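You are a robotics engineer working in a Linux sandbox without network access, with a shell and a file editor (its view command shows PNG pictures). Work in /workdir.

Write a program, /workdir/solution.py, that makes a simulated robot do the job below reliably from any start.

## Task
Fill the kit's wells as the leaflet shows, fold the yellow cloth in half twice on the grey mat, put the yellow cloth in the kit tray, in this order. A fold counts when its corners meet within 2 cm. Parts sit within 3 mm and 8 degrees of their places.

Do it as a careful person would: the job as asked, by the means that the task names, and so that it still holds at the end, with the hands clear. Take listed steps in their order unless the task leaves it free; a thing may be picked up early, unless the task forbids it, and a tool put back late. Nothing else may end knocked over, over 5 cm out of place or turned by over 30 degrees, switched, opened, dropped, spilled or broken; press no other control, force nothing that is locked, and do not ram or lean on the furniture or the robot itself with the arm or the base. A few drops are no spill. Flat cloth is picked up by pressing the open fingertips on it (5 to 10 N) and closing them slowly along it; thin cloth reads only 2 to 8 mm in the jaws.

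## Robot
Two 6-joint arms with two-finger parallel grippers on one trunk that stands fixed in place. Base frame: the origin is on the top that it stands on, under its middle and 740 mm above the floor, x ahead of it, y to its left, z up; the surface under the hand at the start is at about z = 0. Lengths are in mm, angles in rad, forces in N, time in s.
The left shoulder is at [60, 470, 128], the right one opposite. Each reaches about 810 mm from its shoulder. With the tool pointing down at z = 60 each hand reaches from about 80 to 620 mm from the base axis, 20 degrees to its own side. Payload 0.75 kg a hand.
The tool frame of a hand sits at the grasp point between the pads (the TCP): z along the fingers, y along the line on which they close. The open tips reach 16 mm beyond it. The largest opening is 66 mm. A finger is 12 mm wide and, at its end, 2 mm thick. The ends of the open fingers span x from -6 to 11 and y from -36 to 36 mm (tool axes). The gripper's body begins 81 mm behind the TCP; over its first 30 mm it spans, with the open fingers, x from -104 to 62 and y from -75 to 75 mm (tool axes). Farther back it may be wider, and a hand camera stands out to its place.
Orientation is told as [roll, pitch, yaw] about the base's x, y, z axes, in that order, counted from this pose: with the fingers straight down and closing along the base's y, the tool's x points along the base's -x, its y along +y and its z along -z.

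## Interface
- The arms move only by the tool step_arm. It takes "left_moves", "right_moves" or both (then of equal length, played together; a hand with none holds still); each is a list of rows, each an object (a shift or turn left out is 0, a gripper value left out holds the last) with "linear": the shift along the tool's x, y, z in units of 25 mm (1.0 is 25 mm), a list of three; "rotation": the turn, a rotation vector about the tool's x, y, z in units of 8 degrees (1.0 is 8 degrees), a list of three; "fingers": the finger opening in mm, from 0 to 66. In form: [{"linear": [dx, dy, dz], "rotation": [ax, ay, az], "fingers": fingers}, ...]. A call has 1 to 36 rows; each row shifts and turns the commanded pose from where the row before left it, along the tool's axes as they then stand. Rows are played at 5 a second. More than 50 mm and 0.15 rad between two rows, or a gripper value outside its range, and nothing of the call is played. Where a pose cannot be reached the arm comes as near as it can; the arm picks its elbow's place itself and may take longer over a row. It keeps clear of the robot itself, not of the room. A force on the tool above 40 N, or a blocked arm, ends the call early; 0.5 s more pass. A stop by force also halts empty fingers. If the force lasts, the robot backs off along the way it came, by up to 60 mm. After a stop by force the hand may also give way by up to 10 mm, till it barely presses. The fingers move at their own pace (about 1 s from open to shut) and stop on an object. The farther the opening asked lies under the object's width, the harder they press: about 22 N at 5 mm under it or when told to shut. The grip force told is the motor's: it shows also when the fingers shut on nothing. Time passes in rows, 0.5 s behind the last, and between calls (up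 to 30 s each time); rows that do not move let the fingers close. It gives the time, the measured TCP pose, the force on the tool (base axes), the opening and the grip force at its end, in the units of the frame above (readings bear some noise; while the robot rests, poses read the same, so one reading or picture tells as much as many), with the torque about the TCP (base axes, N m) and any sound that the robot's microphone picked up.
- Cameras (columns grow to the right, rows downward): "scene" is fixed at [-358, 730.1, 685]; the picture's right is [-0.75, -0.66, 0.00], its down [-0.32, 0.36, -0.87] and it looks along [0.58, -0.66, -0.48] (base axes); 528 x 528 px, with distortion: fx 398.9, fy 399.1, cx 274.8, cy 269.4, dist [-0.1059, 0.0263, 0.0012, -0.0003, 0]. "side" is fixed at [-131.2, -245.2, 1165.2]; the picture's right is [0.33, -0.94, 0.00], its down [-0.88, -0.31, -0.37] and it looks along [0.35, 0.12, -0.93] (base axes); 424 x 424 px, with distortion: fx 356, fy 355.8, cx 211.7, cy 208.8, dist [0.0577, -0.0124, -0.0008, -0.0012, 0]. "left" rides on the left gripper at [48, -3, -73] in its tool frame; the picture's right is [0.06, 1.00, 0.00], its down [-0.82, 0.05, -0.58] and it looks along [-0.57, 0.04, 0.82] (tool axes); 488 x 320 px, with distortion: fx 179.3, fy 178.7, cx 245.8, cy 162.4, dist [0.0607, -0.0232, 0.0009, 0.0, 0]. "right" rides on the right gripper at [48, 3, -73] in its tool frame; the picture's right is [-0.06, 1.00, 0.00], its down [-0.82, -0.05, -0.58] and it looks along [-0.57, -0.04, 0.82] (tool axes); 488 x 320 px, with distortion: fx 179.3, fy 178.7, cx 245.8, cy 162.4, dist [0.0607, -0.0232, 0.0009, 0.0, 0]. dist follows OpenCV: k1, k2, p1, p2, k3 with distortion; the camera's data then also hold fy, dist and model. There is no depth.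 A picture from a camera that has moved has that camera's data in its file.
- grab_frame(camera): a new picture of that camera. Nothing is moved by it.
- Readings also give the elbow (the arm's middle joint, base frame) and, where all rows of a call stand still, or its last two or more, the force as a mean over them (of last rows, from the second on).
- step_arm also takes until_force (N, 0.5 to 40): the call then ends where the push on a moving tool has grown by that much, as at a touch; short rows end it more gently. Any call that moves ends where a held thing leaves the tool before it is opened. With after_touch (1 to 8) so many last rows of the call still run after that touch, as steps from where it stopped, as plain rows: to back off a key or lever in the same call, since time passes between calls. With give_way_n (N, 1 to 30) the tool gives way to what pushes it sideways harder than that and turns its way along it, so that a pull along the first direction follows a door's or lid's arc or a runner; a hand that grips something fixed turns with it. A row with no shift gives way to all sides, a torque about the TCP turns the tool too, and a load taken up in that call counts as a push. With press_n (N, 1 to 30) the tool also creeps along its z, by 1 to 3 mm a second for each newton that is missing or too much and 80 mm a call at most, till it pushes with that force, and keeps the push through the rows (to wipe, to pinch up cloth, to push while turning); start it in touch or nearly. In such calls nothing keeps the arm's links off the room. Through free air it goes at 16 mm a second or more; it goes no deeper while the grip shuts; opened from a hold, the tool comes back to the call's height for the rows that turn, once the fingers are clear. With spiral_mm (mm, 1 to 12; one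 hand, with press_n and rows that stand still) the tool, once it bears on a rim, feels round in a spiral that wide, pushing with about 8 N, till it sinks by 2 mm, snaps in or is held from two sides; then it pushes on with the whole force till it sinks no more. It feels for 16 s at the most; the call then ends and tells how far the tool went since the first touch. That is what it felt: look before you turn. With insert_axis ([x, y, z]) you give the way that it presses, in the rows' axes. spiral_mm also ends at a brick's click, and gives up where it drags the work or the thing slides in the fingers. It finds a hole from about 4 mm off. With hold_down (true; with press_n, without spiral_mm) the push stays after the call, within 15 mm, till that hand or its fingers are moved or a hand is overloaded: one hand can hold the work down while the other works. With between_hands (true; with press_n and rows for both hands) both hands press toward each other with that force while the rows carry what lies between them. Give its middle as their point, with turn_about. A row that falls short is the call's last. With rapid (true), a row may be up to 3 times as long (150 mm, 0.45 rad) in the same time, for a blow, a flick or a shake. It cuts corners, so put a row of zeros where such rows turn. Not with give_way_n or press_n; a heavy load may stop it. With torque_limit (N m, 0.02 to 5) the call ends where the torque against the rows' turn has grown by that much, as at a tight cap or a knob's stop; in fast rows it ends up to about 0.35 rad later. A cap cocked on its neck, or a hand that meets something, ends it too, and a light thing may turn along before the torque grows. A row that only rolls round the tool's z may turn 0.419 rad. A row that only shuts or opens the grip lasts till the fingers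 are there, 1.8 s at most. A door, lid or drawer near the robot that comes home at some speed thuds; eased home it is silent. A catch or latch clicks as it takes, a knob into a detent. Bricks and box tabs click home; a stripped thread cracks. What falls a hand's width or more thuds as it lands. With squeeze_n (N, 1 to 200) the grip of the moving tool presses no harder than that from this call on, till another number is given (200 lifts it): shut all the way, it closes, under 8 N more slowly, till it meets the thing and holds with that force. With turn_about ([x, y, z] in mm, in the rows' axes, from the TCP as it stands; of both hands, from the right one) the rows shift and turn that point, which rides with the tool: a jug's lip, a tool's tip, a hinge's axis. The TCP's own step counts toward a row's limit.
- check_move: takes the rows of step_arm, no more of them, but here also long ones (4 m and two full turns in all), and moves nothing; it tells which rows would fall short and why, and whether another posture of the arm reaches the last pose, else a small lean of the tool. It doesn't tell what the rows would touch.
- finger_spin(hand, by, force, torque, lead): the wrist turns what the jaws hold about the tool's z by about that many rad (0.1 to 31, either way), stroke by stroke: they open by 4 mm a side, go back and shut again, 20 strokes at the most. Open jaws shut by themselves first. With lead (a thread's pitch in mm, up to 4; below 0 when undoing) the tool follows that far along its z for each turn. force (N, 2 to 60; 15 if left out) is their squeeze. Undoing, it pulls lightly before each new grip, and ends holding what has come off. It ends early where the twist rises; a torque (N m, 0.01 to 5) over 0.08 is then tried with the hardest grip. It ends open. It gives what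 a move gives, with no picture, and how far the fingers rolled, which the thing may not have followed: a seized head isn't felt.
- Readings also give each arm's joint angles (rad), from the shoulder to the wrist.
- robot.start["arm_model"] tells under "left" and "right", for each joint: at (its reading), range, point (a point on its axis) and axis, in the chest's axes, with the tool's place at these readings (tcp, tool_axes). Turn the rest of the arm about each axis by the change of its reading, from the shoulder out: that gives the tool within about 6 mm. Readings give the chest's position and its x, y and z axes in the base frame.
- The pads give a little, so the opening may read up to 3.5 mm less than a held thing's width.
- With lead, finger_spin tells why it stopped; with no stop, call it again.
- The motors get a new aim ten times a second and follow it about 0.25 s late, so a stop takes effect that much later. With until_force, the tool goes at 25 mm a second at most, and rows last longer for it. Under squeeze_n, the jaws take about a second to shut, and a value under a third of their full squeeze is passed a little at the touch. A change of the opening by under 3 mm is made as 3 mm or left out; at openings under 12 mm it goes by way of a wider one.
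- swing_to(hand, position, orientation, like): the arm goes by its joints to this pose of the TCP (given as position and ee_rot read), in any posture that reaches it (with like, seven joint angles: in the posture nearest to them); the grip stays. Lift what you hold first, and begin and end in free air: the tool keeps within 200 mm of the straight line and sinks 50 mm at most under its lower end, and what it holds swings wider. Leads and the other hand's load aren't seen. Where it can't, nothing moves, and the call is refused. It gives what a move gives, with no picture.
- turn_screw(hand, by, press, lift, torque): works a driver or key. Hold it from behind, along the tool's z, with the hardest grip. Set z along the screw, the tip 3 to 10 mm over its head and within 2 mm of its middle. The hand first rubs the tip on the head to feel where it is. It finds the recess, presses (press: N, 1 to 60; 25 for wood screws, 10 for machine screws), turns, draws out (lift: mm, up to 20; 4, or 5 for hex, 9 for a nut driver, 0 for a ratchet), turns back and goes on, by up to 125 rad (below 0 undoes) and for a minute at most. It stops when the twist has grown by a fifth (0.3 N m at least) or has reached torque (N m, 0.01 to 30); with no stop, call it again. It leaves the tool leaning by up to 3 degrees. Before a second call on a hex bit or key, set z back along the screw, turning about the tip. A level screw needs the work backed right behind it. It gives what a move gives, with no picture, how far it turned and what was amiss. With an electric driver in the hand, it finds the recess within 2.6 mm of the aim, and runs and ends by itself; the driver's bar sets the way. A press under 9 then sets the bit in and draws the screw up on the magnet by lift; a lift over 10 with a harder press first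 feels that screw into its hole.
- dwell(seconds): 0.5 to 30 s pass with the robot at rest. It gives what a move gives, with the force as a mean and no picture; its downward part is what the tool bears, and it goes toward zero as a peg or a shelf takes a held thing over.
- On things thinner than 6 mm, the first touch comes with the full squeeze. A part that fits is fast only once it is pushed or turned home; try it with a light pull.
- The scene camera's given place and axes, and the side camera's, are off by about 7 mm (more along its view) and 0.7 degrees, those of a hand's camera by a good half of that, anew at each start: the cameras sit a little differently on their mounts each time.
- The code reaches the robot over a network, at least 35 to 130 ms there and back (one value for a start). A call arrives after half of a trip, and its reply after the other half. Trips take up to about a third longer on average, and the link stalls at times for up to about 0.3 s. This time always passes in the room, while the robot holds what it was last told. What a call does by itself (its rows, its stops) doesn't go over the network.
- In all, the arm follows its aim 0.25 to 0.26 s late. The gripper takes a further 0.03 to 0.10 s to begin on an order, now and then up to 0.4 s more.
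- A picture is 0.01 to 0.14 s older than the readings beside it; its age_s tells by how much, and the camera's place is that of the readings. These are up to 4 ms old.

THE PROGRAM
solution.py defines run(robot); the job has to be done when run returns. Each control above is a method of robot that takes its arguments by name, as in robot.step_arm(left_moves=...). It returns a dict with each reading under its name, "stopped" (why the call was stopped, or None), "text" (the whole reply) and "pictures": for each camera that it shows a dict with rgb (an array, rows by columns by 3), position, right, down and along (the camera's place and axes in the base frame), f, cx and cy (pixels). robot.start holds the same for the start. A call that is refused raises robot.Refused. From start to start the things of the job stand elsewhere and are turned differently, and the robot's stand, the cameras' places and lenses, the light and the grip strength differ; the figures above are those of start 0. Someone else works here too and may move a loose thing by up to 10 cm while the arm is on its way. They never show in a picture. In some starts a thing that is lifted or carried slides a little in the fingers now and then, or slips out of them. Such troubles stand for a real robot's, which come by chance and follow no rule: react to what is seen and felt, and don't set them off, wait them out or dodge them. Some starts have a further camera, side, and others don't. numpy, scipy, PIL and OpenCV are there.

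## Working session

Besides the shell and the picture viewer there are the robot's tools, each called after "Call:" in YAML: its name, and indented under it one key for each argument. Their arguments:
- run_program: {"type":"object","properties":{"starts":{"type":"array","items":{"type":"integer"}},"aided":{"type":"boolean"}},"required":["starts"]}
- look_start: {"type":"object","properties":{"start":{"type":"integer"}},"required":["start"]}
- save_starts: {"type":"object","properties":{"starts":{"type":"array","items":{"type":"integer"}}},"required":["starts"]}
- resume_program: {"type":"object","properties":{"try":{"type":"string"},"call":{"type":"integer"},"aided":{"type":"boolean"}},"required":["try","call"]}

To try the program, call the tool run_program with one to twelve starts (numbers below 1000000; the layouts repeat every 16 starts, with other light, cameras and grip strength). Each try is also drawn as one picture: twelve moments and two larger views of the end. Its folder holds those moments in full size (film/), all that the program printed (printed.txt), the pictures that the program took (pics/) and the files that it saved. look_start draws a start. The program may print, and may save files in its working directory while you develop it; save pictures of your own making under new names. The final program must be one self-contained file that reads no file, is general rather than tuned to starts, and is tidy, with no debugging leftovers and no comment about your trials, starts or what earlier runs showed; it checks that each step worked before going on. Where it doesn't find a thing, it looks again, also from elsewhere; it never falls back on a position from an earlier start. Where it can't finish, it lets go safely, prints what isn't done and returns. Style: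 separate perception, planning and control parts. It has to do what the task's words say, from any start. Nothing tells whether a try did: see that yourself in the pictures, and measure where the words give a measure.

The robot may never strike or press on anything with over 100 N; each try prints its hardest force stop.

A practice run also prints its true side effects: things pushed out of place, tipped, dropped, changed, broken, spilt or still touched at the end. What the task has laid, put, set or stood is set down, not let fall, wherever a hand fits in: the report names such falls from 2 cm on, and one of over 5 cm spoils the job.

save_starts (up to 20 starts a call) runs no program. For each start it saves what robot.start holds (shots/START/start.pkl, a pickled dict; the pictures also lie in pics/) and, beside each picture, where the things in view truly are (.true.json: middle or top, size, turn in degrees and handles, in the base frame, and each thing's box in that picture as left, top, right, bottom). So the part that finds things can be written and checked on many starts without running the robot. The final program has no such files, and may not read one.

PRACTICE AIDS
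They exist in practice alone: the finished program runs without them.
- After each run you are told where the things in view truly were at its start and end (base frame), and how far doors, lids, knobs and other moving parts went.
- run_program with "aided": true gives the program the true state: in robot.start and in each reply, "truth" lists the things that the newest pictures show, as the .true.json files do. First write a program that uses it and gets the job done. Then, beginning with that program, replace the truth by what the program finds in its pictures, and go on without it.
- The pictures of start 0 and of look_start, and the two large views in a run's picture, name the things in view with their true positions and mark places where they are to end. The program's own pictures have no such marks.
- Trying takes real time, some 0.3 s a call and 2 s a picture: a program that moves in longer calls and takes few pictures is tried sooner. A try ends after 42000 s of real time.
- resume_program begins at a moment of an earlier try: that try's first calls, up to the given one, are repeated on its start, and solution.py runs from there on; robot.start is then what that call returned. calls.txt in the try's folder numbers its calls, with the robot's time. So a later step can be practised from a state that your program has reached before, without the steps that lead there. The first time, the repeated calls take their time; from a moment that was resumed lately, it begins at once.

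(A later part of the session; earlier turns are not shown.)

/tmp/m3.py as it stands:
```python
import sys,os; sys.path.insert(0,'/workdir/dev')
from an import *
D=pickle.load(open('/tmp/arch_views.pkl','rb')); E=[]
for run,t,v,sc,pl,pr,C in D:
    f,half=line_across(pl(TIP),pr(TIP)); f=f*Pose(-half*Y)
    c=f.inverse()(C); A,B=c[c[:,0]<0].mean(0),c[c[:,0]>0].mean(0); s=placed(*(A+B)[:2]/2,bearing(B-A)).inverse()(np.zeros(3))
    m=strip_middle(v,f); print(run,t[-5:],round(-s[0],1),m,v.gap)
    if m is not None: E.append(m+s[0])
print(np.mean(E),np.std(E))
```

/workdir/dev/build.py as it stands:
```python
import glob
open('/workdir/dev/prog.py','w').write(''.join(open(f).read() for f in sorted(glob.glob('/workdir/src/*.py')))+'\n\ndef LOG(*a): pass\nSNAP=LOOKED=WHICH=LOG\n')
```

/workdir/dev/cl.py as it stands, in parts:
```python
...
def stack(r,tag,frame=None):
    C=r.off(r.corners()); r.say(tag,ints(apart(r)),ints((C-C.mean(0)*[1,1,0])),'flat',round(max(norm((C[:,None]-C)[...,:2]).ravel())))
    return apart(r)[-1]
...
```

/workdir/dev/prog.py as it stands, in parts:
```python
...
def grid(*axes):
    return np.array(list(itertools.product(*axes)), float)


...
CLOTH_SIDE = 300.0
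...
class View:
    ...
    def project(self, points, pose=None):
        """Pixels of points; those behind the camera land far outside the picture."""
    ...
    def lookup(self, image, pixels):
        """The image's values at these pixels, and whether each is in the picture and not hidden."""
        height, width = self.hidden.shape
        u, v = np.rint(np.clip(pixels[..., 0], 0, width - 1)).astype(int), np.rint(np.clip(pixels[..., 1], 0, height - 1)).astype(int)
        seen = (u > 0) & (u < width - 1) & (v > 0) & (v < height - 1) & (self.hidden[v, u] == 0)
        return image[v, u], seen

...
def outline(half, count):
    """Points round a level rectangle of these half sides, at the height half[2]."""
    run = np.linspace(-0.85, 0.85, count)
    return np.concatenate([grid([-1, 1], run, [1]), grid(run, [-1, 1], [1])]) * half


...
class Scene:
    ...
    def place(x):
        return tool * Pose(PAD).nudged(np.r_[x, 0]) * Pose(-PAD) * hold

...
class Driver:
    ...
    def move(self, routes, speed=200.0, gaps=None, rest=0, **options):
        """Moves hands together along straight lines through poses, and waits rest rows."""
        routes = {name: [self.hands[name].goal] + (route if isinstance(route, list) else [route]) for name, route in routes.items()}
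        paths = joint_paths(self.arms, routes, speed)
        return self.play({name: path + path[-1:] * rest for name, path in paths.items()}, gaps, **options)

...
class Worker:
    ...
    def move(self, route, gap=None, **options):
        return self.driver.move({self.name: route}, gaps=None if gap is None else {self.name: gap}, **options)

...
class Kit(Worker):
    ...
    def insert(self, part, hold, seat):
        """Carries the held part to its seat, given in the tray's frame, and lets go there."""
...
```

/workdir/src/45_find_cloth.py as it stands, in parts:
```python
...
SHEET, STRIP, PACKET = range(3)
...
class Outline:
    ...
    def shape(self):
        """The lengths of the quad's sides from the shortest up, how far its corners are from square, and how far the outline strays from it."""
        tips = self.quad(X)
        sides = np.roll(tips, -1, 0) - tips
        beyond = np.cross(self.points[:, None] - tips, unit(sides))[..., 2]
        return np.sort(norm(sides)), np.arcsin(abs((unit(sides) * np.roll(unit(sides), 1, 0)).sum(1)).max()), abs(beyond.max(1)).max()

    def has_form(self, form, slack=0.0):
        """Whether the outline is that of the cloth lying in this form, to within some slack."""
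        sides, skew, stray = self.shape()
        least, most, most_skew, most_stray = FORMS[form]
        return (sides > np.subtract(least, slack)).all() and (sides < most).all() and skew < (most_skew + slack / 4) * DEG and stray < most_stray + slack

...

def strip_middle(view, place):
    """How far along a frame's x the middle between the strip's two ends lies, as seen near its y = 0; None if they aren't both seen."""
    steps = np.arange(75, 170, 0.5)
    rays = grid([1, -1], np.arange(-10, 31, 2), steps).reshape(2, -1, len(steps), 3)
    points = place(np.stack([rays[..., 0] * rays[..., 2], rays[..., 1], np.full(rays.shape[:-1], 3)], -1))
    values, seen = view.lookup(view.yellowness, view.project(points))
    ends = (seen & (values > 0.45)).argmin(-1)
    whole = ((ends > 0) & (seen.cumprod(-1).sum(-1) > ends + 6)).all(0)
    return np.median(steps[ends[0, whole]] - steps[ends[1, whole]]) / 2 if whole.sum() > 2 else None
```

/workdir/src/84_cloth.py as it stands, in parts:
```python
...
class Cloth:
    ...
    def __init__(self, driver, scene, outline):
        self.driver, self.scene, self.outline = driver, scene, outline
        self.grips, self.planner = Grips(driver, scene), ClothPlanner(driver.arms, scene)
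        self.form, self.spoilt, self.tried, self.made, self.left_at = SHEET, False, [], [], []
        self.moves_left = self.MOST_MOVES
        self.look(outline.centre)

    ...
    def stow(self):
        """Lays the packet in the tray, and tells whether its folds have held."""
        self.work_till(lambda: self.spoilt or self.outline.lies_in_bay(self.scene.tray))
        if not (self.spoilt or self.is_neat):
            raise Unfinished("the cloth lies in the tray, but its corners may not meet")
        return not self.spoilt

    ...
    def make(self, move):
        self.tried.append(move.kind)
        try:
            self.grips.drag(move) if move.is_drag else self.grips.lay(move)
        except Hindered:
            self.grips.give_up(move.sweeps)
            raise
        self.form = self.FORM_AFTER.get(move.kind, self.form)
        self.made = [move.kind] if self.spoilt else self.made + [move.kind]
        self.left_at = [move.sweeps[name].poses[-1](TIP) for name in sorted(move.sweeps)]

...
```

```bash
cd /workdir; ls runs | sed 's/_start.*//' | sort | uniq -c | tail -22; for d in runs/04[1-4]_* runs/059_* runs/060_*; do [ -f $d/log.txt ] && grep -aE "RESULT second fold|stow pinch|RESULT stow" $d/log.txt | grep -aB1 -A1 "stow pinch" | sed "s|^|$(basename $d) |" | cut -c1-260; done | head -120
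```

```text
     11 039
     12 040
     12 041
     12 042
     12 043
     12 044
     12 045
      1 047
      1 048
      1 049
      1 050
      1 051
      1 052
      1 053
      1 054
      1 055
      1 056
      1 057
      1 058
     12 059
     12 060
     12 061
041_start165 [322 446s] RESULT second fold pairs [3, 6, 7, 11, 15, 16] C [[-106, -92, 6], [-91, -93, 1], [-102, -90, 1], [-107, -93, 4]] 20.0 | seen 25 [148, 149, 152, 152] 1.2 2.3 ok
041_start165 [370 494s] stow pinch [[-130, -72, 6], [-120, -76, 1], [-131, -72, 1], [-132, -71, 5]] [[0, 0, 6]] [3.8] 24.0
041_start165 [383 510s] RESULT stow pairs [4, 6, 6, 6, 8, 10] C [[-139, -65, 11], [-135, -69, 5], [-140, -65, 5], [-143, -64, 10]] 17.0 | seen 24 [147, 147, 147, 149] 0.6 1.4 ok
041_start166 [547 828s] RESULT second fold pairs [5, 6, 8, 9, 9, 10] C [[-105, -94, 1], [-112, -91, 4], [-114, -94, 7], [-105, -92, 7]] 23.0 | seen 25 [146, 149, 152, 155] 2.1 4.4 ok
041_start166 [643 940s] stow pinch [[-135, -67, 1], [-141, -63, 7], [-141, -66, 10], [-115, -70, 6]] [[0, 0, 6]] [2.1] 36.0
041_start166 [658 959s] RESULT stow pairs [3, 9, 12, 30, 34, 36] C [[-151, -52, 5], [-156, -48, 12], [-158, -46, 14], [-122, -52, 10]] 39.0 | seen 25 [145, 147, 149, 170] 6.9 4.2 not
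041_start167 [573 886s] RESULT second fold pairs [2, 5, 6, 10, 11, 12] C [[-119, -87, 12], [-112, -83, 4], [-121, -83, 8], [-122, -84, 10]] 19.0 | seen 25 [148, 149, 151, 155] 2.0 2.8 ok
041_start167 [614 930s] stow pinch [[-130, -72, 12], [-123, -70, 4], [-131, -68, 8], [-132, -68, 10]] [[0, 0, 7]] [5.3] 18.0
041_start167 [629 948s] RESULT stow pairs [2, 3, 4, 6, 9, 9] C [[-134, -66, 17], [-129, -66, 9], [-134, -64, 13], [-135, -64, 15]] 18.0 | seen 24 [146, 147, 149, 149] 1.3 1.5 ok
041_start168 [502 789s] RESULT second fold pairs [1, 3, 4, 12, 13, 14] C [[-104, -104, 5], [-91, -103, 1], [-102, -106, 2], [-104, -104, 4]] 18.0 | seen 25 [148, 150, 151, 151] 2.4 3.1 ok
041_start168 [549 842s] stow pinch [[-132, -68, 6], [-122, -71, 1], [-132, -71, 2], [-133, -68, 4]] [[0, 0, 6]] [3.8] 24.0
041_start168 [563 860s] RESULT stow pairs [1, 2, 4, 5, 7, 8] C [[-143, -52, 10], [-137, -55, 5], [-142, -54, 7], [-143, -53, 9]] 17.0 | seen 24 [145, 147, 147, 149] 2.0 1.9 ok
041_start170 [508 814s] RESULT second fold pairs [5, 5, 6, 14, 14, 18] C [[-104, -96, 5], [-90, -99, 1], [-105, -98, 1], [-108, -95, 2]] 22.0 | seen 25 [146, 149, 150, 153] 3.5 2.9 ok
041_start170 [556 868s] stow pinch [[-128, -65, 6], [-121, -70, 1], [-134, -68, 2], [-134, -63, 4]] [[0, 0, 6]] [4.9] 21.0
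041_start170 [570 885s] RESULT stow pairs [4, 5, 6, 7, 7, 9] C [[-136, -62, 10], [-133, -65, 5], [-140, -64, 6], [-139, -61, 8]] 20.0 | seen 24 [145, 146, 148, 152] 3.3 2.6 ok
041_start173 [369 557s] RESULT second fold pairs [5, 5, 7, 12, 16, 16] C [[-103, -103, 6], [-92, -105, 1], [-108, -101, 1], [-108, -105, 4]] 17.0 | seen 25 [148, 149, 151, 152] 2.5 2.8 ok
041_start173 [458 662s] stow pinch [[-117, -68, 7], [-121, -66, 1], [-134, -58, 1], [-133, -62, 6]] [[0, 0, 4]] [3.4] 26.0
041_start173 [473 679s] RESULT stow pairs [5, 7, 8, 25, 29, 30] C [[-112, -72, 11], [-134, -64, 5], [-138, -59, 6], [-139, -61, 11]] 27.0 | seen 25 [142, 145, 154, 159] 5.8 11.1 not
041_start174 [244 354s] RESULT second fold pairs [5, 7, 8, 10, 14, 16] C [[-111, -94, 7], [-100, -87, 1], [-110, -88, 1], [-115, -90, 6]] 20.0 | seen 25 [147, 149, 152, 153] 1.7 2.1 ok
041_start174 [298 412s] stow pinch [[-130, -70, 7], [-123, -67, 1], [-132, -66, 1], [-133, -66, 6]] [[0, 0, 7]] [3.4] 25.0
041_start174 [313 430s] RESULT stow pairs [4, 5, 7, 7, 7, 9] C [[-132, -67, 11], [-134, -63, 5], [-138, -62, 6], [-138, -62, 11]] 17.0 | seen 24 [145, 147, 148, 150] 1.2 1.9 ok
041_start174 [521 815s] RESULT second fold pairs [2, 9, 10, 11, 11, 15] C [[-112, -91, 13], [-104, -95, 1], [-114, -93, 2], [-114, -92, 4]] 17.0 | seen 25 [146, 151, 151, 152] 1.5 3.4 ok
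041_start174 [567 865s] stow pinch [[-125, -68, 14], [-119, -73, 1], [-128, -71, 1], [-128, -69, 4]] [[0, 0, 7]] [3.6] 21.0
041_start174 [581 882s] RESULT stow pairs [3, 5, 6, 12, 15, 15] C [[-134, -68, 20], [-132, -71, 5], [-137, -71, 6], [-137, -69, 8]] 20.0 | seen 24 [144, 146, 149, 150] 2.2 2.3 ok
042_start175 [309 487s] RESULT second fold pairs [2, 3, 8, 8, 10, 10] C [[-112, -88, 10], [-108, -85, 1], [-111, -86, 2], [-114, -87, 9]] 13.0 | seen 25 [147, 148, 150, 152] 1.9 1.6 ok
042_start175 [325 504s] stow pinch [[-128, -72, 10], [-125, -70, 1], [-128, -71, 2], [-132, -71, 9]] [[0, 0, 4]] [3.9] 20.0
042_start175 [339 522s] RESULT stow pairs [1, 2, 7, 8, 9, 9] C [[-139, -54, 14], [-136, -54, 5], [-136, -53, 7], [-140, -53, 13]] 17.0 | seen 24 [146, 147, 148, 149] 1.7 1.8 ok
042_start176 [258 400s] RESULT second fold pairs [2, 8, 9, 12, 19, 19] C [[-110, -93, 10], [-93, -94, 1], [-105, -95, 3], [-110, -92, 8]] 19.0 | seen 25 [147, 149, 151, 152] 1.2 2.9 ok
042_start176 [277 420s] stow pinch [[-131, -71, 9], [-116, -75, 1], [-128, -74, 3], [-131, -70, 7]] [[0, 0, 6]] [3.9] 20.0
042_start176 [292 438s] RESULT stow pairs [2, 5, 7, 8, 12, 12] C [[-141, -47, 14], [-134, -52, 5], [-139, -51, 7], [-141, -46, 12]] 19.0 | seen 25 [147, 148, 150, 150] 2.2 2.0 ok
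042_start177 [256 393s] RESULT second fold pairs [9, 9, 10, 12, 19, 20] C [[-113, -82, 10], [-97, -91, 1], [-107, -88, 2], [-115, -84, 2]] 20.0 | seen 25 [145, 150, 151, 155] 2.6 5.9 ok
042_start177 [273 411s] stow pinch [[-131, -67, 8], [-118, -77, 1], [-127, -75, 2], [-134, -68, 2]] [[0, 0, 5]] [4.8] 22.0
042_start177 [287 428s] RESULT stow pairs [5, 7, 9, 11, 13, 13] C [[-139, -50, 13], [-133, -59, 5], [-138, -57, 5], [-143, -51, 7]] 18.0 | seen 25 [144, 148, 150, 153] 2.6 3.7 ok
042_start179 [442 675s] RESULT second fold pairs [5, 5, 5, 11, 13, 13] C [[-115, -88, 6], [-105, -86, 1], [-118, -88, 2], [-118, -84, 5]] 16.0 | seen 25 [148, 152, 152, 155] 3.5 3.7 ok
042_start179 [460 693s] stow pinch [[-131, -70, 7], [-122, -69, 1], [-133, -70, 2], [-133, -66, 5]] [[0, 0, 4]] [4.3] 21.0
042_start179 [475 712s] RESULT stow pairs [2, 3, 4, 7, 9, 9] C [[-138, -59, 10], [-132, -61, 5], [-139, -60, 7], [-139, -57, 9]] 19.0 | seen 25 [147, 149, 149, 150] 1.0 2.0 ok
042_start180 [394 643s] RESULT second fold pairs [5, 12, 14, 14, 19, 24] C [[-113, -87, 13], [-94, -94, 1], [-107, -89, 1], [-111, -88, 1]] 22.0 | seen 25 [146, 151, 151, 155] 2.0 7.0 ok
042_start180 [412 662s] stow pinch [[-135, -66, 9], [-119, -75, 1], [-131, -68, 1], [-134, -65, 1]] [[0, 0, 6]] [4.1] 20.0
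042_start180 [426 679s] RESULT stow pairs [5, 6, 6, 7, 11, 12] C [[-141, -51, 13], [-135, -59, 6], [-138, -55, 8], [-141, -50, 7]] 18.0 | seen 24 [145, 146, 150, 152] 2.3 4.0 ok
042_start181 [569 871s] RESULT second fold pairs [4, 6, 6, 12, 14, 16] C [[-112, -95, 5], [-99, -91, 1], [-111, -94, 1], [-115, -90, 3]] 17.0 | seen 25 [148, 151, 153, 153] 1.9 3.2 ok
042_start181 [589 890s] stow pinch [[-133, -72, 5], [-121, -70, 1], [-133, -72, 1], [-136, -67, 3]] [[0, 0, 6]] [4.9] 19.0
042_start181 [603 908s] RESULT stow pairs [4, 5, 7, 7, 8, 12] C [[-140, -54, 10], [-134, -57, 5], [-141, -56, 7], [-142, -50, 9]] 18.0 | seen 25 [146, 149, 150, 150] 1.5 2.6 ok
042_start182 [306 475s] RESULT second fold pairs [5, 9, 11, 11, 19, 21] C [[-98, -98, 1], [-106, -96, 8], [-116, -91, 7], [-112, -89, 9]] 19.0 | seen 26 [150, 151, 152, 158] 2.7 7.3 ok
042_start182 [325 495s] stow pinch [[-120, -76, 1], [-128, -72, 8], [-137, -65, 7], [-133, -65, 9]] [[0, 0, 7]] [4.1] 20.0
042_start182 [340 515s] RESULT stow pairs [4, 8, 8, 9, 14, 15] C [[-132, -57, 5], [-136, -56, 12], [-141, -47, 12], [-138, -48, 14]] 18.0 | seen 25 [146, 147, 151, 157] 3.2 3.9 ok
042_start183 [257 402s] RESULT second fold pairs [3, 6, 8, 14, 14, 16] C [[-112, -91, 9], [-100, -93, 1], [-115, -91, 2], [-114, -90, 8]] 18.0 | seen 25 [146, 151, 152, 153] 2.4 4.0 ok
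042_start183 [271 417s] stow pinch [[-131, -68, 9], [-120, -73, 1], [-134, -69, 2], [-133, -66, 8]] [[0, 0, 5]] [5.3] 21.0
042_start183 [285 434s] RESULT stow pairs [3, 5, 6, 8, 9, 10] C [[-140, -57, 13], [-137, -60, 5], [-143, -57, 8], [-142, -55, 12]] 16.0 | seen 24 [147, 148, 148, 150] 1.5 2.1 ok
042_start184 [314 487s] RESULT second fold pairs [2, 2, 4, 5, 5, 7] C [[-111, -96, 6], [-107, -93, 1], [-111, -93, 2], [-111, -94, 4]] 14.0 | seen 25 [149, 150, 150, 153] 1.4 1.6 ok
042_start184 [331 505s] stow pinch [[-128, -73, 6], [-126, -72, 1], [-129, -72, 2], [-130, -72, 5]] [[0, 0, 4]] [3.9] 22.0
042_start184 [346 525s] RESULT stow pairs [1, 6, 6, 18, 21, 21] C [[-118, -70, 10], [-135, -59, 5], [-136, -59, 6], [-134, -61, 11]] 23.0 | seen 25 [144, 147, 151, 158] 4.7 9.6 not
042_start185 [260 394s] RESULT second fold pairs [2, 7, 8, 17, 20, 22] C [[-106, -92, 7], [-91, -77, 1], [-106, -86, 1], [-105, -91, 6]] 23.0 | seen 25 [146, 150, 151, 151] 3.3 3.0 ok
042_start185 [274 409s] stow pinch [[-132, -72, 8], [-117, -60, 1], [-132, -68, 1], [-131, -71, 6]] [[0, 0, 4]] [6.2] 20.0
042_start185 [289 426s] RESULT stow pairs [2, 5, 6, 9, 10, 12] C [[-140, -52, 15], [-135, -49, 5], [-140, -49, 7], [-140, -51, 13]] 18.0 | seen 24 [146, 147, 147, 149] 1.8 2.4 ok
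042_start186 [322 487s] RESULT second fold pairs [2, 3, 4, 5, 5, 7] C [[-111, -91, 6], [-111, -87, 1], [-113, -90, 2], [-111, -91, 4]] 13.0 | seen 25 [147, 150, 150, 153] 2.8 3.1 ok
042_start186 [343 507s] stow pinch [[-126, -75, 6], [-127, -72, 1], [-130, -75, 2], [-128, -75, 4]] [[0, 0, 6]] [5.6] 20.0
042_start186 [358 526s] RESULT stow pairs [2, 2, 2, 4, 4, 5] C [[-133, -66, 10], [-133, -64, 5], [-134, -65, 7], [-133, -66, 8]] 17.0 | seen 24 [147, 148, 149, 150] 1.4 2.3 ok
059_start228 [494 893s] RESULT second fold pairs [2, 6, 6, 8, 9, 12] C [[-106, -94, 7], [-104, -84, 1], [-109, -88, 2], [-106, -91, 6]] 13.0 | seen 25 [149, 151, 152, 153] 2.4 3.2 ok
059_start228 [513 912s] stow pinch [[-129, -74, 7], [-128, -65, 1], [-133, -68, 2], [-131, -72, 6]] [[0, 0, 5]] [5.5] 18.0
059_start228 [527 929s] RESULT stow pairs [2, 3, 6, 7, 8, 9] C [[-137, -69, 11], [-137, -62, 5], [-140, -63, 6], [-138, -67, 10]] 17.0 | seen 25 [148, 148, 150, 151] 1.9 2.4 ok
059_start230 [650 1223s] RESULT second fold pairs [3, 5, 7, 10, 13, 15] C [[-109, -89, 4], [-97, -89, 1], [-106, -92, 2], [-111, -87, 4]] 20.0 | seen 25 [149, 151, 152, 153] 1.7 4.3 ok
059_start230 [665 1239s] stow pinch [[-131, -71, 5], [-119, -73, 1], [-128, -76, 2], [-133, -69, 4]] [[0, 0, 5]] [4.0] 20.0
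059_start230 [680 1257s] RESULT stow pairs [3, 5, 6, 8, 8, 10] C [[-137, -56, 9], [-132, -59, 5], [-136, -61, 7], [-139, -53, 8]] 19.0 | seen 24 [146, 147, 147, 152] 1.5 2.4 ok
059_start231 [406 670s] RESULT second fold pairs [3, 5, 5, 13, 13, 14] C [[-98, -97, 1], [-108, -90, 4], [-111, -95, 5], [-109, -94, 7]] 18.0 | seen 25 [150, 152, 152, 152] 1.8 3.7 ok
059_start231 [425 689s] stow pinch [[-121, -75, 1], [-131, -66, 4], [-133, -70, 6], [-131, -68, 7]] [[0, 0, 5]] [3.9] 24.0
059_start231 [440 708s] RESULT stow pairs [3, 5, 5, 11, 12, 13] C [[-135, -59, 5], [-137, -50, 11], [-140, -52, 13], [-138, -52, 15]] 18.0 | seen 25 [147, 148, 151, 152] 2.1 4.3 ok
059_start232 [360 711s] RESULT second fold pairs [7, 7, 9, 11, 16, 18] C [[-105, -89, 9], [-92, -84, 1], [-103, -84, 1], [-109, -89, 3]] 18.0 | seen 25 [146, 151, 153, 154] 4.4 4.9 ok
059_start232 [375 727s] stow pinch [[-128, -69, 9], [-119, -67, 1], [-130, -65, 1], [-133, -68, 3]] [[0, 0, 5]] [4.1] 23.0
059_start232 [389 745s] RESULT stow pairs [4, 4, 7, 8, 10, 10] C [[-134, -57, 15], [-135, -55, 5], [-139, -54, 6], [-140, -56, 9]] 18.0 | seen 25 [146, 149, 149, 151] 1.8 2.5 ok
059_start234 [566 994s] RESULT second fold pairs [5, 7, 8, 10, 12, 12] C [[-112, -85, 12], [-108, -82, 1], [-114, -79, 4], [-116, -82, 10]] 18.0 | seen 25 [147, 149, 152, 153] 2.5 3.0 ok
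059_start234 [585 1012s] stow pinch [[-128, -72, 12], [-124, -70, 1], [-132, -66, 4], [-132, -69, 10]] [[0, 0, 4]] [6.1] 21.0
059_start234 [600 1031s] RESULT stow pairs [3, 6, 7, 9, 11, 12] C [[-136, -59, 16], [-132, -59, 5], [-136, -55, 8], [-138, -57, 14]] 18.0 | seen 24 [146, 146, 147, 149] 2.0 1.6 ok
059_start235 [644 1436s] RESULT second fold pairs [3, 5, 8, 9, 10, 12] C [[-102, -91, 7], [-106, -81, 1], [-109, -85, 2], [-110, -87, 4]] 20.0 | seen 25 [147, 151, 152, 153] 1.6 3.9 ok
059_start235 [663 1454s] stow pinch [[-83, -105, 1], [-128, -68, 1], [-131, -72, 2], [-132, -72, 5]] [[0, 0, 10]] [3.7] 27.0
059_start235 [677 1473s] RESULT stow pairs [3, 4, 6, 49, 50, 52] C [[-105, -87, 22], [-144, -57, 5], [-145, -60, 7], [-145, -61, 10]] 23.0 | seen 27 [149, 154, 157, 158] 6.2 17.1 not
059_start236 [509 873s] RESULT second fold pairs [6, 6, 9, 9, 10, 14] C [[-111, -100, 6], [-105, -96, 1], [-114, -97, 2], [-118, -93, 3]] 20.0 | seen 25 [146, 150, 153, 153] 2.1 4.4 ok
059_start236 [523 888s] stow pinch [[-127, -77, 6], [-121, -73, 1], [-131, -74, 2], [-133, -69, 3]] [[0, 0, 5]] [4.3] 19.0
059_start236 [538 906s] RESULT stow pairs [3, 6, 6, 7, 8, 10] C [[-137, -64, 10], [-131, -64, 5], [-137, -64, 7], [-139, -58, 7]] 18.0 | seen 25 [147, 148, 150, 151] 2.2 3.0 ok
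059_start237 [579 1159s] RESULT second fold pairs [6, 6, 6, 7, 8, 10] C [[-105, -88, 8], [-104, -85, 1], [-111, -84, 1], [-109, -90, 3]] 13.0 | seen 25 [145, 150, 151, 153] 3.3 4.8 ok
059_start237 [641 1231s] stow pinch [[-111, -78, 6], [-132, -68, 1], [-137, -65, 1], [-133, -71, 4]] [[0, 0, 2]] [3.5] 27.0
059_start237 [655 1248s] RESULT stow pairs [4, 4, 5, 49, 49, 53] C [[-109, -85, 7], [-150, -58, 5], [-154, -57, 6], [-152, -60, 8]] 21.0 | seen 27 [143, 151, 172, 173] 11.4 19.6 not
059_start238 [550 948s] RESULT second fold pairs [7, 9, 16, 20, 21, 21] C [[-95, -96, 4], [-95, -75, 6], [-109, -90, 8], [-103, -95, 7]] 23.0 | seen 25 [150, 152, 152, 152] 2.3 4.3 ok
059_start238 [571 970s] stow pinch [[-122, -69, 3], [-120, -49, 6], [-135, -60, 8], [-129, -66, 7]] [[0, 0, 5]] [4.2] 20.0
059_start238 [586 989s] RESULT stow pairs [5, 9, 13, 18, 19, 22] C [[-131, -64, 9], [-122, -44, 11], [-137, -54, 14], [-135, -58, 13]] 22.0 | seen 25 [146, 149, 149, 152] 1.8 3.9 ok
059_start239 [443 807s] RESULT second fold pairs [6, 6, 9, 10, 14, 15] C [[-105, -91, 1], [-117, -83, 5], [-116, -88, 8], [-110, -89, 8]] 23.0 | seen 25 [147, 149, 151, 158] 2.1 4.0 ok
059_start239 [459 824s] stow pinch [[-129, -63, 1], [-139, -53, 5], [-140, -57, 8], [-133, -59, 8]] [[0, 0, 10]] [2.9] 25.0
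059_start239 [474 842s] RESULT stow pairs [4, 4, 7, 9, 9, 12] C [[-145, -58, 5], [-152, -49, 10], [-150, -52, 11], [-146, -52, 12]] 26.0 | seen 25 [146, 149, 149, 153] 1.8 3.1 ok
060_start243 [265 402s] RESULT second fold pairs [7, 8, 10, 10, 17, 19] C [[-111, -93, 7], [-109, -76, 1], [-113, -85, 3], [-117, -90, 6]] 28.0 | seen 25 [147, 149, 150, 151] 2.0 3.8 ok
060_start243 [284 420s] stow pinch [[-127, -75, 7], [-124, -57, 1], [-128, -66, 3], [-132, -71, 6]] [[0, 0, 4]] [4.1] 23.0
060_start243 [297 436s] RESULT stow pairs [2, 7, 7, 8, 10, 11] C [[-132, -71, 12], [-135, -63, 5], [-135, -63, 7], [-138, -67, 11]] 18.0 | seen 25 [145, 148, 151, 153] 2.6 3.0 ok
060_start249 [263 402s] RESULT second fold pairs [4, 6, 8, 9, 9, 10] C [[-105, -94, 8], [-101, -91, 1], [-110, -89, 1], [-109, -92, 4]] 13.0 | seen 25 [147, 149, 152, 153] 1.2 1.9 ok
060_start249 [280 420s] stow pinch [[-128, -75, 8], [-125, -72, 1], [-133, -69, 1], [-131, -71, 3]] [[0, 0, 4]] [5.3] 17.0
060_start249 [293 437s] RESULT stow pairs [4, 4, 6, 7, 8, 10] C [[-139, -63, 12], [-137, -61, 5], [-142, -57, 5], [-141, -60, 7]] 16.0 | seen 25 [148, 148, 149, 150] 0.7 1.7 ok
```

```bash
cd /workdir; cat dev/replay.py; cat dev/harness.py; cat dev/accept.py; sed -n 1,273p src/60_control.py
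```

```text
"""rebuilds what an unaided try saw from its pics: unaided(run) -> arms, scene, views (with .call, .time, .pic), looks"""
import sys,json,os; sys.path.insert(0,'/workdir/dev')
from orth import *
def unaided(run):
    d=f'/workdir/runs/{run}'; n=int(run.split('start')[1]); start=pickle.load(open(f'/workdir/shots/{n}/start.pkl','rb'))
    calls=[l.split() for l in open(d+'/calls.txt')]; grabs=[(int(c[0]),float(c[1])) for c in calls if c[3]=='grab_frame']
    files=sorted((f for f in glob.glob(d+'/pics/*.png') if not f.split('/')[-1].startswith('000')),key=lambda f:int(f.split('/')[-1].split('_')[0]))
    assert len(files)==len(grabs),(len(files),len(grabs))
    class Lazy(View):
        def __init__(s,f):
            j=json.load(open(f[:-3]+'json')); j['rgb']=cv2.imread(f)[...,::-1]; View.__init__(s,j); s.rgb8=j['rgb']; del s.rgb
        def __getattr__(s,k):
            if k=='rgb': return s.rgb8.astype(np.float32)
            raise AttributeError(k)
    class R: pass
    R.start=start; dr=Driver(R()); views=[]
    for f,(c,t) in zip(files,grabs):
        v=Lazy(f); v.pic=f.split('/')[-1].split('_')[0]; v.hand=f[:-4].split('_')[-1]; v.gap=65.9; v.call=v.index=c; v.time=t
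        if v.hand in dr.arms: views.append(v)
    if os.path.exists(d+'/cal.pkl'): arms,sc=pickle.load(open(d+'/cal.pkl','rb'))
    else:
        arms=dr.arms
        for v in views[:16]: a=arms[v.hand]; v.joints=a.read_joints(v.read_pose*a.mount.inverse())
        sc=calibrate(arms,views[:16]); pickle.dump((arms,sc),open(d+'/cal.pkl','wb'))
    for v in views:
        a=arms[v.hand]; v.joints=a.read_joints(v.read_pose*a.mount.inverse()); v.pose=a.true_pose(v.joints)*a.true_mount(); v.tool=a.true_pose(v.joints); v.hide_fingers(a.true_mount()); v._colours={}
    looks=[]; cur=[]
    for v in views[16:]:
        high=v.pose.p[2]>283 and abs(abs(wrap(bearing(v.tool.R[:,1])-np.pi/2))-np.pi/2)<.5
        if cur and (not high or v.hand!=cur[-1].hand or v.time-cur[-1].time>8):
            if len(cur)>=3: looks.append(cur)
            cur=[]
        if high: cur.append(v)
    if len(cur)>=3: looks.append(cur)
    return arms,sc,views,looks
def thumb(views,mid,half,cell):
    im=top(views,mid,half,cell).astype(float); y=(im[...,0]+im[...,1])/2-im[...,2]>50
    lo,hi=np.percentile(im[y][:,1],[1,99.5]) if y.any() else (0,255); g=np.clip((im[...,1]-lo)/(hi-lo),0,1)*215+40
    return np.where(y[...,None],g[...,None]*[1,1,.6],im*.5).astype(np.uint8).copy()
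if __name__=='__main__':
    arms,sc,views,looks=unaided(sys.argv[1]); ims=[];labels=[]; out=[]
    for k,L in enumerate(looks):
        spot=np.mean([v.pose.p for v in L],0); o=Outline(L,sc,at_height(spot,0),400,2); s,sk,st=o.shape()
        print(k,f'[{L[0].call} {L[0].time:.0f}s]',L[0].hand[0],len(L),np.round(o.centre[:2]).astype(int),round(o.area/900),np.round(s).astype(int),round(sk/DEG,1),round(st,1),[f for f in range(3) if o.has_form(f)])
        ims.append(thumb(L,at_height(o.centre,1),200,2.5)); labels.append(f'{k}'); out.append(o)
        for v in L: v._colours={}
    pickle.dump((ims,labels),open('/tmp/thumbs.pkl','wb')); sheet(ims,10,labels=labels)
import sys,pickle,time,traceback,shutil
sys.path.insert(0,'/workdir/dev')
import numpy as np
import prog as P
np.set_printoptions(precision=1,suppress=True,linewidth=200)
class Proxy:
    """records every call; keeps the truth; say() writes to log.txt"""
    def __init__(s,robot):
        s._r=robot; s.start=robot.start; s.Refused=robot.Refused; s.calls=[]; s.truth={}; s.t0=time.time(); s.time=0; s.f=open('log.txt','w'); s.keep={}; s.n=0; s.dump=open('log.pkl','wb')
        s._note('start',{},robot.start); shutil.copy('/workdir/dev/prog.py','prog_used.py')
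    def _note(s,name,kw,r):
        for t in r.get('truth',[]) or []:
            if 'centre' in t and not(t['name']=='leaflet' and t['centre'][1]>500): s.truth[t['name']]=t
        s.time=r.get('time',s.time); s.last=r
        pickle.dump(dict(name=name,kw=kw,reply=dict(r),truth=dict(s.truth),time=s.time),s.dump); s.calls.append(dict(name=name))
    def __getattr__(s,name):
        if name.startswith('_'): raise AttributeError(name)
        def call(**kw):
            r=getattr(s._r,name)(**kw); s.n+=1; s._note(name,kw,r)
            if r.get('stopped') and 'until_force' not in kw: s.say('STOP',r['stopped'][:150])
            return r
        return call
    def say(s,*a): print(f'[{s.n} {s.time:.0f}s]',*a,file=s.f,flush=True)
    def corners(s): return np.array(s.truth['yellow cloth']['own_corners'])
    def save(s): pickle.dump(dict(keep=s.keep),s.dump); s.dump.flush(); s.say('real',round(time.time()-s.t0))
def harnessed(body):
    def run(robot):
        r=Proxy(robot); P.LOG=r.say; P.ROBOT=r
        try: body(r)
        except BaseException: r.say(traceback.format_exc()); print(traceback.format_exc().splitlines()[-1][:80])
        finally: r.save()
    return run
import re,glob,sys,ast
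import numpy as np
rows={'second fold':[], 'stow':[]}
for run in sys.argv[1:]:
    for f in sorted(glob.glob(f'runs/{run}_start*/log.txt')):
        for l in open(f):
            m=re.search(r"RESULT (second fold|stow) pairs (\[[^]]*\]) C (\[\[.*?\]\]) (\S+) \| seen (\d+) (\[[^]]*\]) (\S+) (\S+) (\w+)",l)
            if m:
                C=np.array(ast.literal_eval(m[3])); d2=np.linalg.norm((C[:,None]-C)[...,:2],axis=-1).max()
                rows[m[1]].append((max(ast.literal_eval(m[2])),round(d2),f.split('/')[1],int(m[5]),ast.literal_eval(m[6]),float(m[7]),float(m[8]),m[9]))
for k,v in rows.items():
    print(k,len(v))
    for r in sorted(v):
        if r[0]<45: print('  ',*r)


# ======================================================================================
# Control: moving the hands
# ======================================================================================

ROW_SHIFT, ROW_TURN, MOST_ROWS = 25.0, 8 * DEG, 36
OTHER = {"left": "right", "right": "left"}
OUT_OF_REACH = "out of reach"
PARKS = {"left": tool_pose([300, 400, 230], -60 * DEG), "right": tool_pose([260, -330, 230], 45 * DEG)}


class Hand:
    """One arm as it is driven: where it is, and what it has been told.

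    The joints stop short of their aim by their friction and hang below it by the arm's weight, so
    the pose that is commanded leads the wanted one by both.
    """

    PLAY = np.array([4.5, 8, 8, 0.5, 1, 5]) * 1e-3
    GIVE = np.array([0, 2.2, 3.2, 13, 13, 0]) * 1e-6

    def __init__(self, name, start):
        self.name = name
        self.arm = Arm(start["arm_model"][name], np.array(start["chest position"]))
        self.take(start)
        self.arm.mount = self.read.inverse() * View(start["pictures"][name]).read_pose
        self.command = self.read
        self.lead, self.bias = np.zeros(6), np.zeros(6)
        self.aim, self.push = self.joints, 0.0

    def take(self, reply):
        roll, pitch, yaw = reply[self.name + "_ee_rot"]
        self.read = tool_pose(reply[self.name + "_position"], yaw, pitch, roll)
        self.joints = self.arm.read_joints(self.read)
        self.gap, self.squeezes = reply[self.name + "_finger_gap"], reply[self.name + "_gripper_force"] > 1.5
        self.holds = self.squeezes and self.gap > 0.7
        self.force = np.array(reply[self.name + "_wrist_force"])

    @property
    def pose(self):
        """Where the tool truly is."""
        return self.arm.true_pose(self.joints)

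    @property
    def goal(self):
        """Where the tool was last meant to be."""
        return self.arm.true_pose(self.aim)

    @property
    def surfaces(self):
        return self.arm.surfaces(self.joints, hand_points(self.gap))

    def sag(self, q):
        return np.array([0, 0.002 + 0.018 * self.arm.levers(q)[0], 0.010, 0, 0, 0])

    def give(self, q):
        """How far the joints give way to the force with which the fingertips are to push on the table."""
        if not self.push:
            return 0
        heights = np.array([self.arm.read_pose(q + step)(TIP)[2] for step in 1e-3 * np.eye(6)]) - self.arm.read_pose(q)(TIP)[2]
        return self.GIVE * self.push * heights * 1e3

    def row_to(self, q):
        """The row that brings the joints from their last aim to q, or as far toward it as a row can."""
        self.lead = np.clip(self.lead + 5 * (q - self.aim), -self.PLAY, self.PLAY)
        self.aim = q
        step = self.command.inverse() * self.arm.read_pose(self.arm.within_reach(q + self.lead + self.bias - self.sag(q) - self.give(q)))
        shift, turn = step.p, rotation_vector(step.R)
        share = 1 / max(norm(shift) / 49.5, norm(turn) / 0.148, 1)
        self.command = self.command * Pose(share * shift, rotation(share * turn))
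        return {"linear": (share * shift / ROW_SHIFT).tolist(), "rotation": (share * turn / ROW_TURN).tolist()}

    def restart(self, command):
        """Goes on from where the joints are, the robot's commanded pose being this one."""
        self.command, self.aim = command, self.joints
        self.lead, self.bias = np.zeros(6), np.zeros(6)

    def go_on(self):
        """Goes on after the robot has made the pose in which it rests its commanded one."""
        self.command, self.aim, self.bias = self.read, self.joints, self.sag(self.joints)

    def accept(self):
        """Takes the place where the joints have come to rest as their aim, without moving them."""
        self.bias = self.arm.read_joints(self.command) - self.joints - self.lead + self.sag(self.joints)
        self.aim = self.joints


class Driver:
    """Plays paths of true tool poses on the robot and takes pictures."""

    def __init__(self, robot):
        self.robot = robot
        self.hands = {name: Hand(name, robot.start) for name in ("left", "right")}
        self.arms = {name: hand.arm for name, hand in self.hands.items()}

    def take(self, reply):
        for hand in self.hands.values():
            hand.take(reply)
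        return reply

    def look(self, camera):
        view = View(self.robot.grab_frame(camera=camera)["pictures"][camera])
        if camera in self.hands:
            hand = self.hands[camera]
            view.hand, view.gap = camera, hand.gap
            view.joints = hand.arm.read_joints(view.read_pose * hand.arm.mount.inverse())
            view.pose = hand.arm.true_pose(view.joints) * hand.arm.true_mount()
            view.hide_fingers(hand.arm.true_mount())
            view.hide_small(self.hands[OTHER[camera]].surfaces[0], 16)
        return view

    def synchronise(self, name):
        """Makes the commanded pose known again, by a swing to where the hand is."""
        hand = self.hands[name]
        hand.restart(hand.arm.read_pose(hand.arm.within_reach(hand.joints - hand.sag(hand.joints))))
        angles = Rotation.from_matrix(hand.command.R @ POINTING_DOWN).as_euler("xyz")
        with contextlib.suppress(self.robot.Refused):
            self.take(self.robot.swing_to(hand=name, position=hand.command.p.tolist(), orientation=angles.tolist()))

    def play(self, paths, gaps=None, **options):
        """Plays lists of joint angles, one for each row, and gives why that was stopped, if it was.

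        gaps gives a hand's opening, or a list of openings for the rows.
        """
        count = max(len(path) for path in paths.values())
        for first in range(0, count, MOST_ROWS):
            moves, commanded = {}, {}
            for name, path in paths.items():
                hand, rows = self.hands[name], []
                commanded[name] = [hand.command]
                for index in range(first, min(first + MOST_ROWS, count)):
                    rows.append(hand.row_to(path[min(index, len(path) - 1)]))
                    commanded[name].append(hand.command)
                    if gaps and name in gaps:
                        openings = np.atleast_1d(gaps[name])
                        rows[-1]["fingers"] = float(np.clip(openings[min(index, len(openings) - 1)], 0, FULL_GAP))
                moves[name + "_moves"] = rows
            reply = self.take(self.robot.step_arm(**moves, **options))
            stopped = reply["stopped"]
            if stopped:
                for name in paths:
                    hand = self.hands[name]
                    if "on the row's line" in stopped:
                        hand.restart(nearest_on_path(commanded[name], hand.read.p))
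                    else:
                        hand.go_on()
                return stopped
            short = [name for name in paths if any(key.startswith(name + " hand out of reach") for key in reply)]
            for name in short:
                LOG("SHORT", [v for k, v in reply.items() if "out of reach" in k])
                self.synchronise(name)
            if short:
                return OUT_OF_REACH
        return None

    def move(self, routes, speed=200.0, gaps=None, rest=0, **options):
        """Moves hands together along straight lines through poses, and waits rest rows."""
        routes = {name: [self.hands[name].goal] + (route if isinstance(route, list) else [route]) for name, route in routes.items()}
        paths = joint_paths(self.arms, routes, speed)
        return self.play({name: path + path[-1:] * rest for name, path in paths.items()}, gaps, **options)

    def swing(self, scene, name, pose, gap):
        """Takes a hand that stands free to a pose, keeping clear of all things and of the other arm."""
        hand = self.hands[name]
        for _ in range(3):
            rows = free_swing(hand.arm, scene, hand.aim, hand.arm.joints(pose), hand_points(max(gap, hand.gap)), self.hands[OTHER[name]].surfaces)
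            if self.play({name: rows}, {name: gap}) in (None, OUT_OF_REACH):
                return
            self.move({name: hand.goal.shifted(25 * Z)}, speed=60)
        raise Hindered("a hand met something")

    def settle(self, goals, point=TIP, tolerance=0.6, tries=3, upright=0.3):
        """Corrects hands that stand free near their goals till a point of the tool is within tolerance; its height counts by upright."""
        for _ in range(tries):
            off = {}
            for name, goal in goals.items():
                self.hands[name].accept()
                miss = self.hands[name].pose(point) - goal(point)
                if norm(miss * [1, 1, upright]) > tolerance:
                    off[name] = goal if upright else goal.shifted(np.clip(miss[2], -3, 3) * Z)
            if not off:
                return
            self.move(off, speed=20)

    def grip(self, gaps, **options):
        """Opens or shuts fingers where the hands stand."""
        self.take(self.robot.step_arm(**{name + "_moves": [{"fingers": float(gap)}] for name, gap in gaps.items()}, **options))

    def shut_slowly(self, names):
        """Shuts hands in small steps where they stand."""
        first = max(self.hands[name].gap for name in names)
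        rows = [{"fingers": float(gap)} for gap in np.r_[np.linspace(first, 13, 2 + int(first / 7))[1:], 0, 0]]
        if self.take(self.robot.step_arm(**{name + "_moves": rows for name in names}))["stopped"]:
            for name in names:
                self.hands[name].go_on()
            self.slide_fingers(dict.fromkeys(names, 0), 0)
        self.await_shut(names)

    def await_shut(self, names):
        """Waits till fingers that were told to shut have come to press."""
        for _ in range(3):
            if not all(self.hands[name].squeezes for name in names):
                LOG("awaits", [self.hands[name].gap for name in names])
                self.take(self.robot.dwell(seconds=0.5))

    def slide_fingers(self, sides, gap, **options):
        """Opens or shuts hands slowly, moving each so that its finger on one side (1 or -1, along y) stays put, or rises to keep the other up."""
        hands = {name: self.hands[name] for name in sides}
        starts = {name: (hand.goal, hand.gap) for name, hand in hands.items()}

        def pose_at(name, opening):
            start, first = starts[name]
            shift = sides[name] * (first - opening) / 2 * start.R[:, 1]
            return start.shifted(shift + max(-2 * shift[2], 0) * (opening > first) * Z)

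        for _ in range(4):
            ends = {name: np.maximum([hand.gap, gap], 13) for name, hand in hands.items()}
            count = 2 + int(max(np.ptp(pair) for pair in ends.values()) / 5.5)
            openings = {name: np.r_[np.linspace(*ends[name], count)[int(hand.gap > 13):], gap, gap] for name, hand in hands.items()}
            paths = {name: [hand.arm.joints(pose_at(name, opening)) for opening in openings[name]] for name, hand in hands.items()}
            if not self.play(paths, openings, **options):
                return

    def press(self, names, force, thickness=3):
        """Pushes fingertips down with a force that have just been set on the table, or on cloth of up to some thickness."""
        for name in names:
            hand = self.hands[name]
            hand.aim, hand.push = hand.arm.joints(hand.goal.shifted(np.clip(hand.pose(TIP)[2] - 1, 0, thickness) * Z)), force
        self.play({name: [self.hands[name].aim] * 2 for name in names})

    def relax(self):
        for hand in self.hands.values():
            hand.push = 0.0

    def retire(self):
        """Sets down what the hands hold, opens them and takes them clear of all things."""
        self.relax()
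        for name, hand in self.hands.items():
            self.synchronise(name)
            if hand.holds:
                self.move({name: hand.goal.shifted(-hand.goal(TIP)[2] * Z)}, speed=22, until_force=6)
                self.grip({name: min(hand.gap + 15, FULL_GAP)})
            self.move({name: hand.goal.shifted(max(150 - hand.goal.p[2], 0) * Z)}, speed=80)


class Worker:
    """Moves one hand about among the things on the table."""

    def __init__(self, driver, scene, name):
        self.driver, self.scene, self.name = driver, scene, name
        self.hand = driver.hands[name]
        self.load = np.zeros((0, 3))

    def move(self, route, gap=None, **options):
        return self.driver.move({self.name: route}, gaps=None if gap is None else {self.name: gap}, **options)

    def travel(self, goal, gap=None, without=()):
        """Brings the hand over all things to the goal, or as near above it as there is room."""
        body = np.r_[hand_points(gap or self.hand.gap), hand_points(self.hand.gap), self.load]
        route = route_over(self.hand.arm, self.scene, self.hand.goal, goal, body, 14, without)
        if route[0].p[2] > self.hand.goal.p[2] + 3:
            self.move(route[0], speed=120)
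        return self.move(route[1:], gap)

    def look_round(self, spots, close=False):
        """Views of these spots of the table, each from several sides and from above all parts."""
        views = []
        for spot in spots:
            for pose in lookouts(self.hand.arm, self.scene, spot, close):
                self.travel(pose, FULL_GAP)
                views.append(self.driver.look(self.name))
        return views
```

```bash
cd /workdir; python3 - <<'EOF'
import sys; sys.path.insert(0,'dev')
s=open('src/45_find_cloth.py').read()
i=s.index('def strip_middle')
s=s[:i]+'''def strip_middle(view, place):
    """How far along a frame's x the middle between the arched strip's ends lies, as seen near its y = 0; None if they aren't both seen."""
    steps = np.arange(75, 170, 0.5)
    rays = grid([1, -1], np.arange(-6, 31, 2), steps).reshape(2, -1, len(steps), 3)
    points = place(np.stack([rays[..., 0] * rays[..., 2], rays[..., 1], np.full(rays.shape[:-1], 3)], -1))
    values, seen = view.lookup(view.yellowness, view.project(points))
    ends = (seen & (values > 0.45)).argmin(-1)
    whole = ((ends > 0) & (seen.cumprod(-1).sum(-1) > ends + 6)).all(0) & (steps[ends].sum(0) > 0.75 * CLOTH_SIDE)
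    return np.median(steps[ends[0, whole]] - steps[ends[1, whole]]) / 2 if whole.sum() > 2 else None
'''
open('src/45_find_cloth.py','w').write(s)
s=open('src/84_cloth.py').read()
s=s.replace('''        if not (self.spoilt or self.is_neat):
            raise''','''        if not (self.spoilt or (self.was_flat and self.outline.has_form(PACKET))):
            raise''')
s=s.replace('''        self.moves_left = self.MOST_MOVES
''','''        self.moves_left, self.was_flat = self.MOST_MOVES, False
''')
s=s.replace('''        self.tried.append(move.kind)
''','''        self.tried.append(move.kind)
        if move.kind == "first fold":
            self.was_flat = self.outline.has_form(SHEET)
''')
open('src/84_cloth.py','w').write(s)
EOF
python3 dev/build.py; python3 /tmp/m3.py; cat dev/dryjob.py | head -60; cat dev/f2tab.py
```

```text
043_start187 pinch -2.5 -0.25 3.4
043_start190 pinch 0.7 4.0 4.4
043_start192 pinch -0.7 6.25 4.8
043_start193 pinch 3.4 3.375 3.9
043_start194 pinch 8.8 9.25 8.7
043_start195 pinch 0.4 None 4.8
043_start196 pinch 1.8 4.0 8.5
043_start198 pinch -0.2 None 4.8
044_start199 pinch -3.1 -0.5 4.5
044_start200 pinch 13.6 None 4.2
044_start201 pinch 0.2 2.5 8.2
044_start203 pinch 10.3 10.25 4.3
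044_start205 pinch -2.0 4.5 4.2
044_start206 pinch 2.5 3.75 3.9
044_start207 pinch -0.7 1.75 5.2
044_start209 pinch 5.6 6.625 8.6
044_start210 pinch -2.4 0.375 4.4
047_start214  down -2.1 0.25 61.9
047_start214 pinch -3.2 -0.75 4.8
049_start214  down -0.7 1.25 61.9
049_start214 pinch -3.4 -0.75 4.6
051_start214  down -2.4 -0.25 61.9
051_start214 pinch -1.5 0.5 4.6
052_start214  down -1.2 1.75 61.9
052_start214 pinch -2.1 0.75 4.2
2.4167497405726515 1.6378217399654729
"""dryjob.py START: solution.py under its harness on the mock, with made-up outlines"""
import sys,os,json,glob; sys.path.insert(0,'/workdir/dev')
N=int(sys.argv[1]); os.makedirs(f'/tmp/dry_start{N}',exist_ok=True); os.chdir(f'/tmp/dry_start{N}')
from mock import *
k=N%16; arms,sc=pickle.load(open('/workdir/dev/scenes.pkl','rb'))[2]; sc.parts={p:sc.tray*p.well for p in PARTS}; sc.seated=list(PARTS)
start=pickle.load(open(f'/workdir/shots/2/start.pkl','rb'))
start['truth']=[t for f in glob.glob(f'/workdir/shots/2/pics/*.true.json') for t in (lambda j: j if isinstance(j,list) else j.get('things',j.get('truth')))(json.load(open(f)))]
sq=ClothPlanner(arms,sc).square; flat=outline_of(sq*Pose([-25,-20,0])*placed(0,0,.3),148,148)
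strip=outline_of(STRIP_PLACES[0]*Pose(-54*X),74,148); packet=outline_of(PACKET_PLACES[0]*Pose(-60*X),72,74)
heap=outline_of(sq*Pose([-75,-70,0]),70,70); after=dict(pull=flat,peel=outline_of(placed(297,304,80*DEG),148,76),shift=outline_of(placed(230,140,64*DEG),148,76),smooth=outline_of(gate_of(sc)*Pose([-115,-10,0]),74,74),stow=outline_of(sc.tray*Pose(-32*X),74,74)); after.update({'first fold':strip,'second fold':packet})
def survey(d):
    for n,h in d.hands.items(): h.arm=d.arms[n]=arms[n]
    d.move(PARKS); return sc,heap
last=[heap]; make0=Cloth.make
def make(c,m): make0(c,m); last[0]=after.get(m.kind,flat)
Cloth.make=make; P.survey=survey; Kit.fill=Kit.check_tray=lambda k: None; P.Outline=lambda *a: copy.copy(last[0])
g={}; exec(open('/workdir/solution.py').read(),g); g['run'](Mock(start))
print(''.join(l[:170].rstrip()+'\n' for l in open('log.txt') if not any(w in l for w in ('touch','PULL','pinched'))))
import re,glob,sys,ast,numpy as np
np.set_printoptions(linewidth=200)
for f in sorted(sum((glob.glob(f'/workdir/runs/{r}_start*/log.txt') for r in sys.argv[1:]),[])):
    pin=None; g=[]
    for l in open(f):
        if 'MOVE second fold' in l: g=[]; pin=None; mv=re.findall(r"'(left|right)': \(array\([^)]*\), array\(\[([^\]]*)\]",l); lean={n:round(np.degrees(np.arccos(-float(v.split(',')[2])/100))) for n,v in mv}
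        if 'touch r' in l: touch=l.split('touch r')[1].strip()
        if 'pinched' in l: g.append(re.findall(r'([lr]) (-?\d+)N gap ([\d.]+)',l))
        m=re.search(r'second fold pinch (\[\[.*?\]\]) (\[\[.*?\]\]) (\[.*?\]) ([\d.]+)',l)
        if m: pin=[ast.literal_eval(x) for x in m.groups()]
        m=re.search(r'RESULT second fold pairs (\[.*?\]) C (\[\[.*?\]\]) ([\d.]+) \| seen \d+ (.*)',l)
        if m and pin:
            pairs,C,top=[ast.literal_eval(x) for x in m.groups()[:3]]; C=np.array(C); P,H=np.array(pin[0]),np.array(pin[1])
            o=np.lexsort((-P[:,2],P[:,0]<0)); P=P[o]; C=C[o]   # +x: T,B ; -x: T,B
            Tb,Bb,Tt,Bt=C
            print(f.split('/')[-2].replace('_start',' '),f'{pairs[-1]:3d}','asymT/B',P[0,0]+P[2,0]-2*H[0,0],P[1,0]+P[3,0]-2*H[0,0],'rot',P[1,1]-P[3,1],'lenT/B',P[0,0]-P[2,0],P[1,0]-P[3,0],'z',H[:,2],'g',g[0][0][2],pin[2],'lean',lean['right'],lean['left'],'| halves',(Bt-Bb)[:2],'Tt',(Tt-Bt)[:2],'Tb',(Tb-Bb)[:2],'top',int(top),m.group(4))
```

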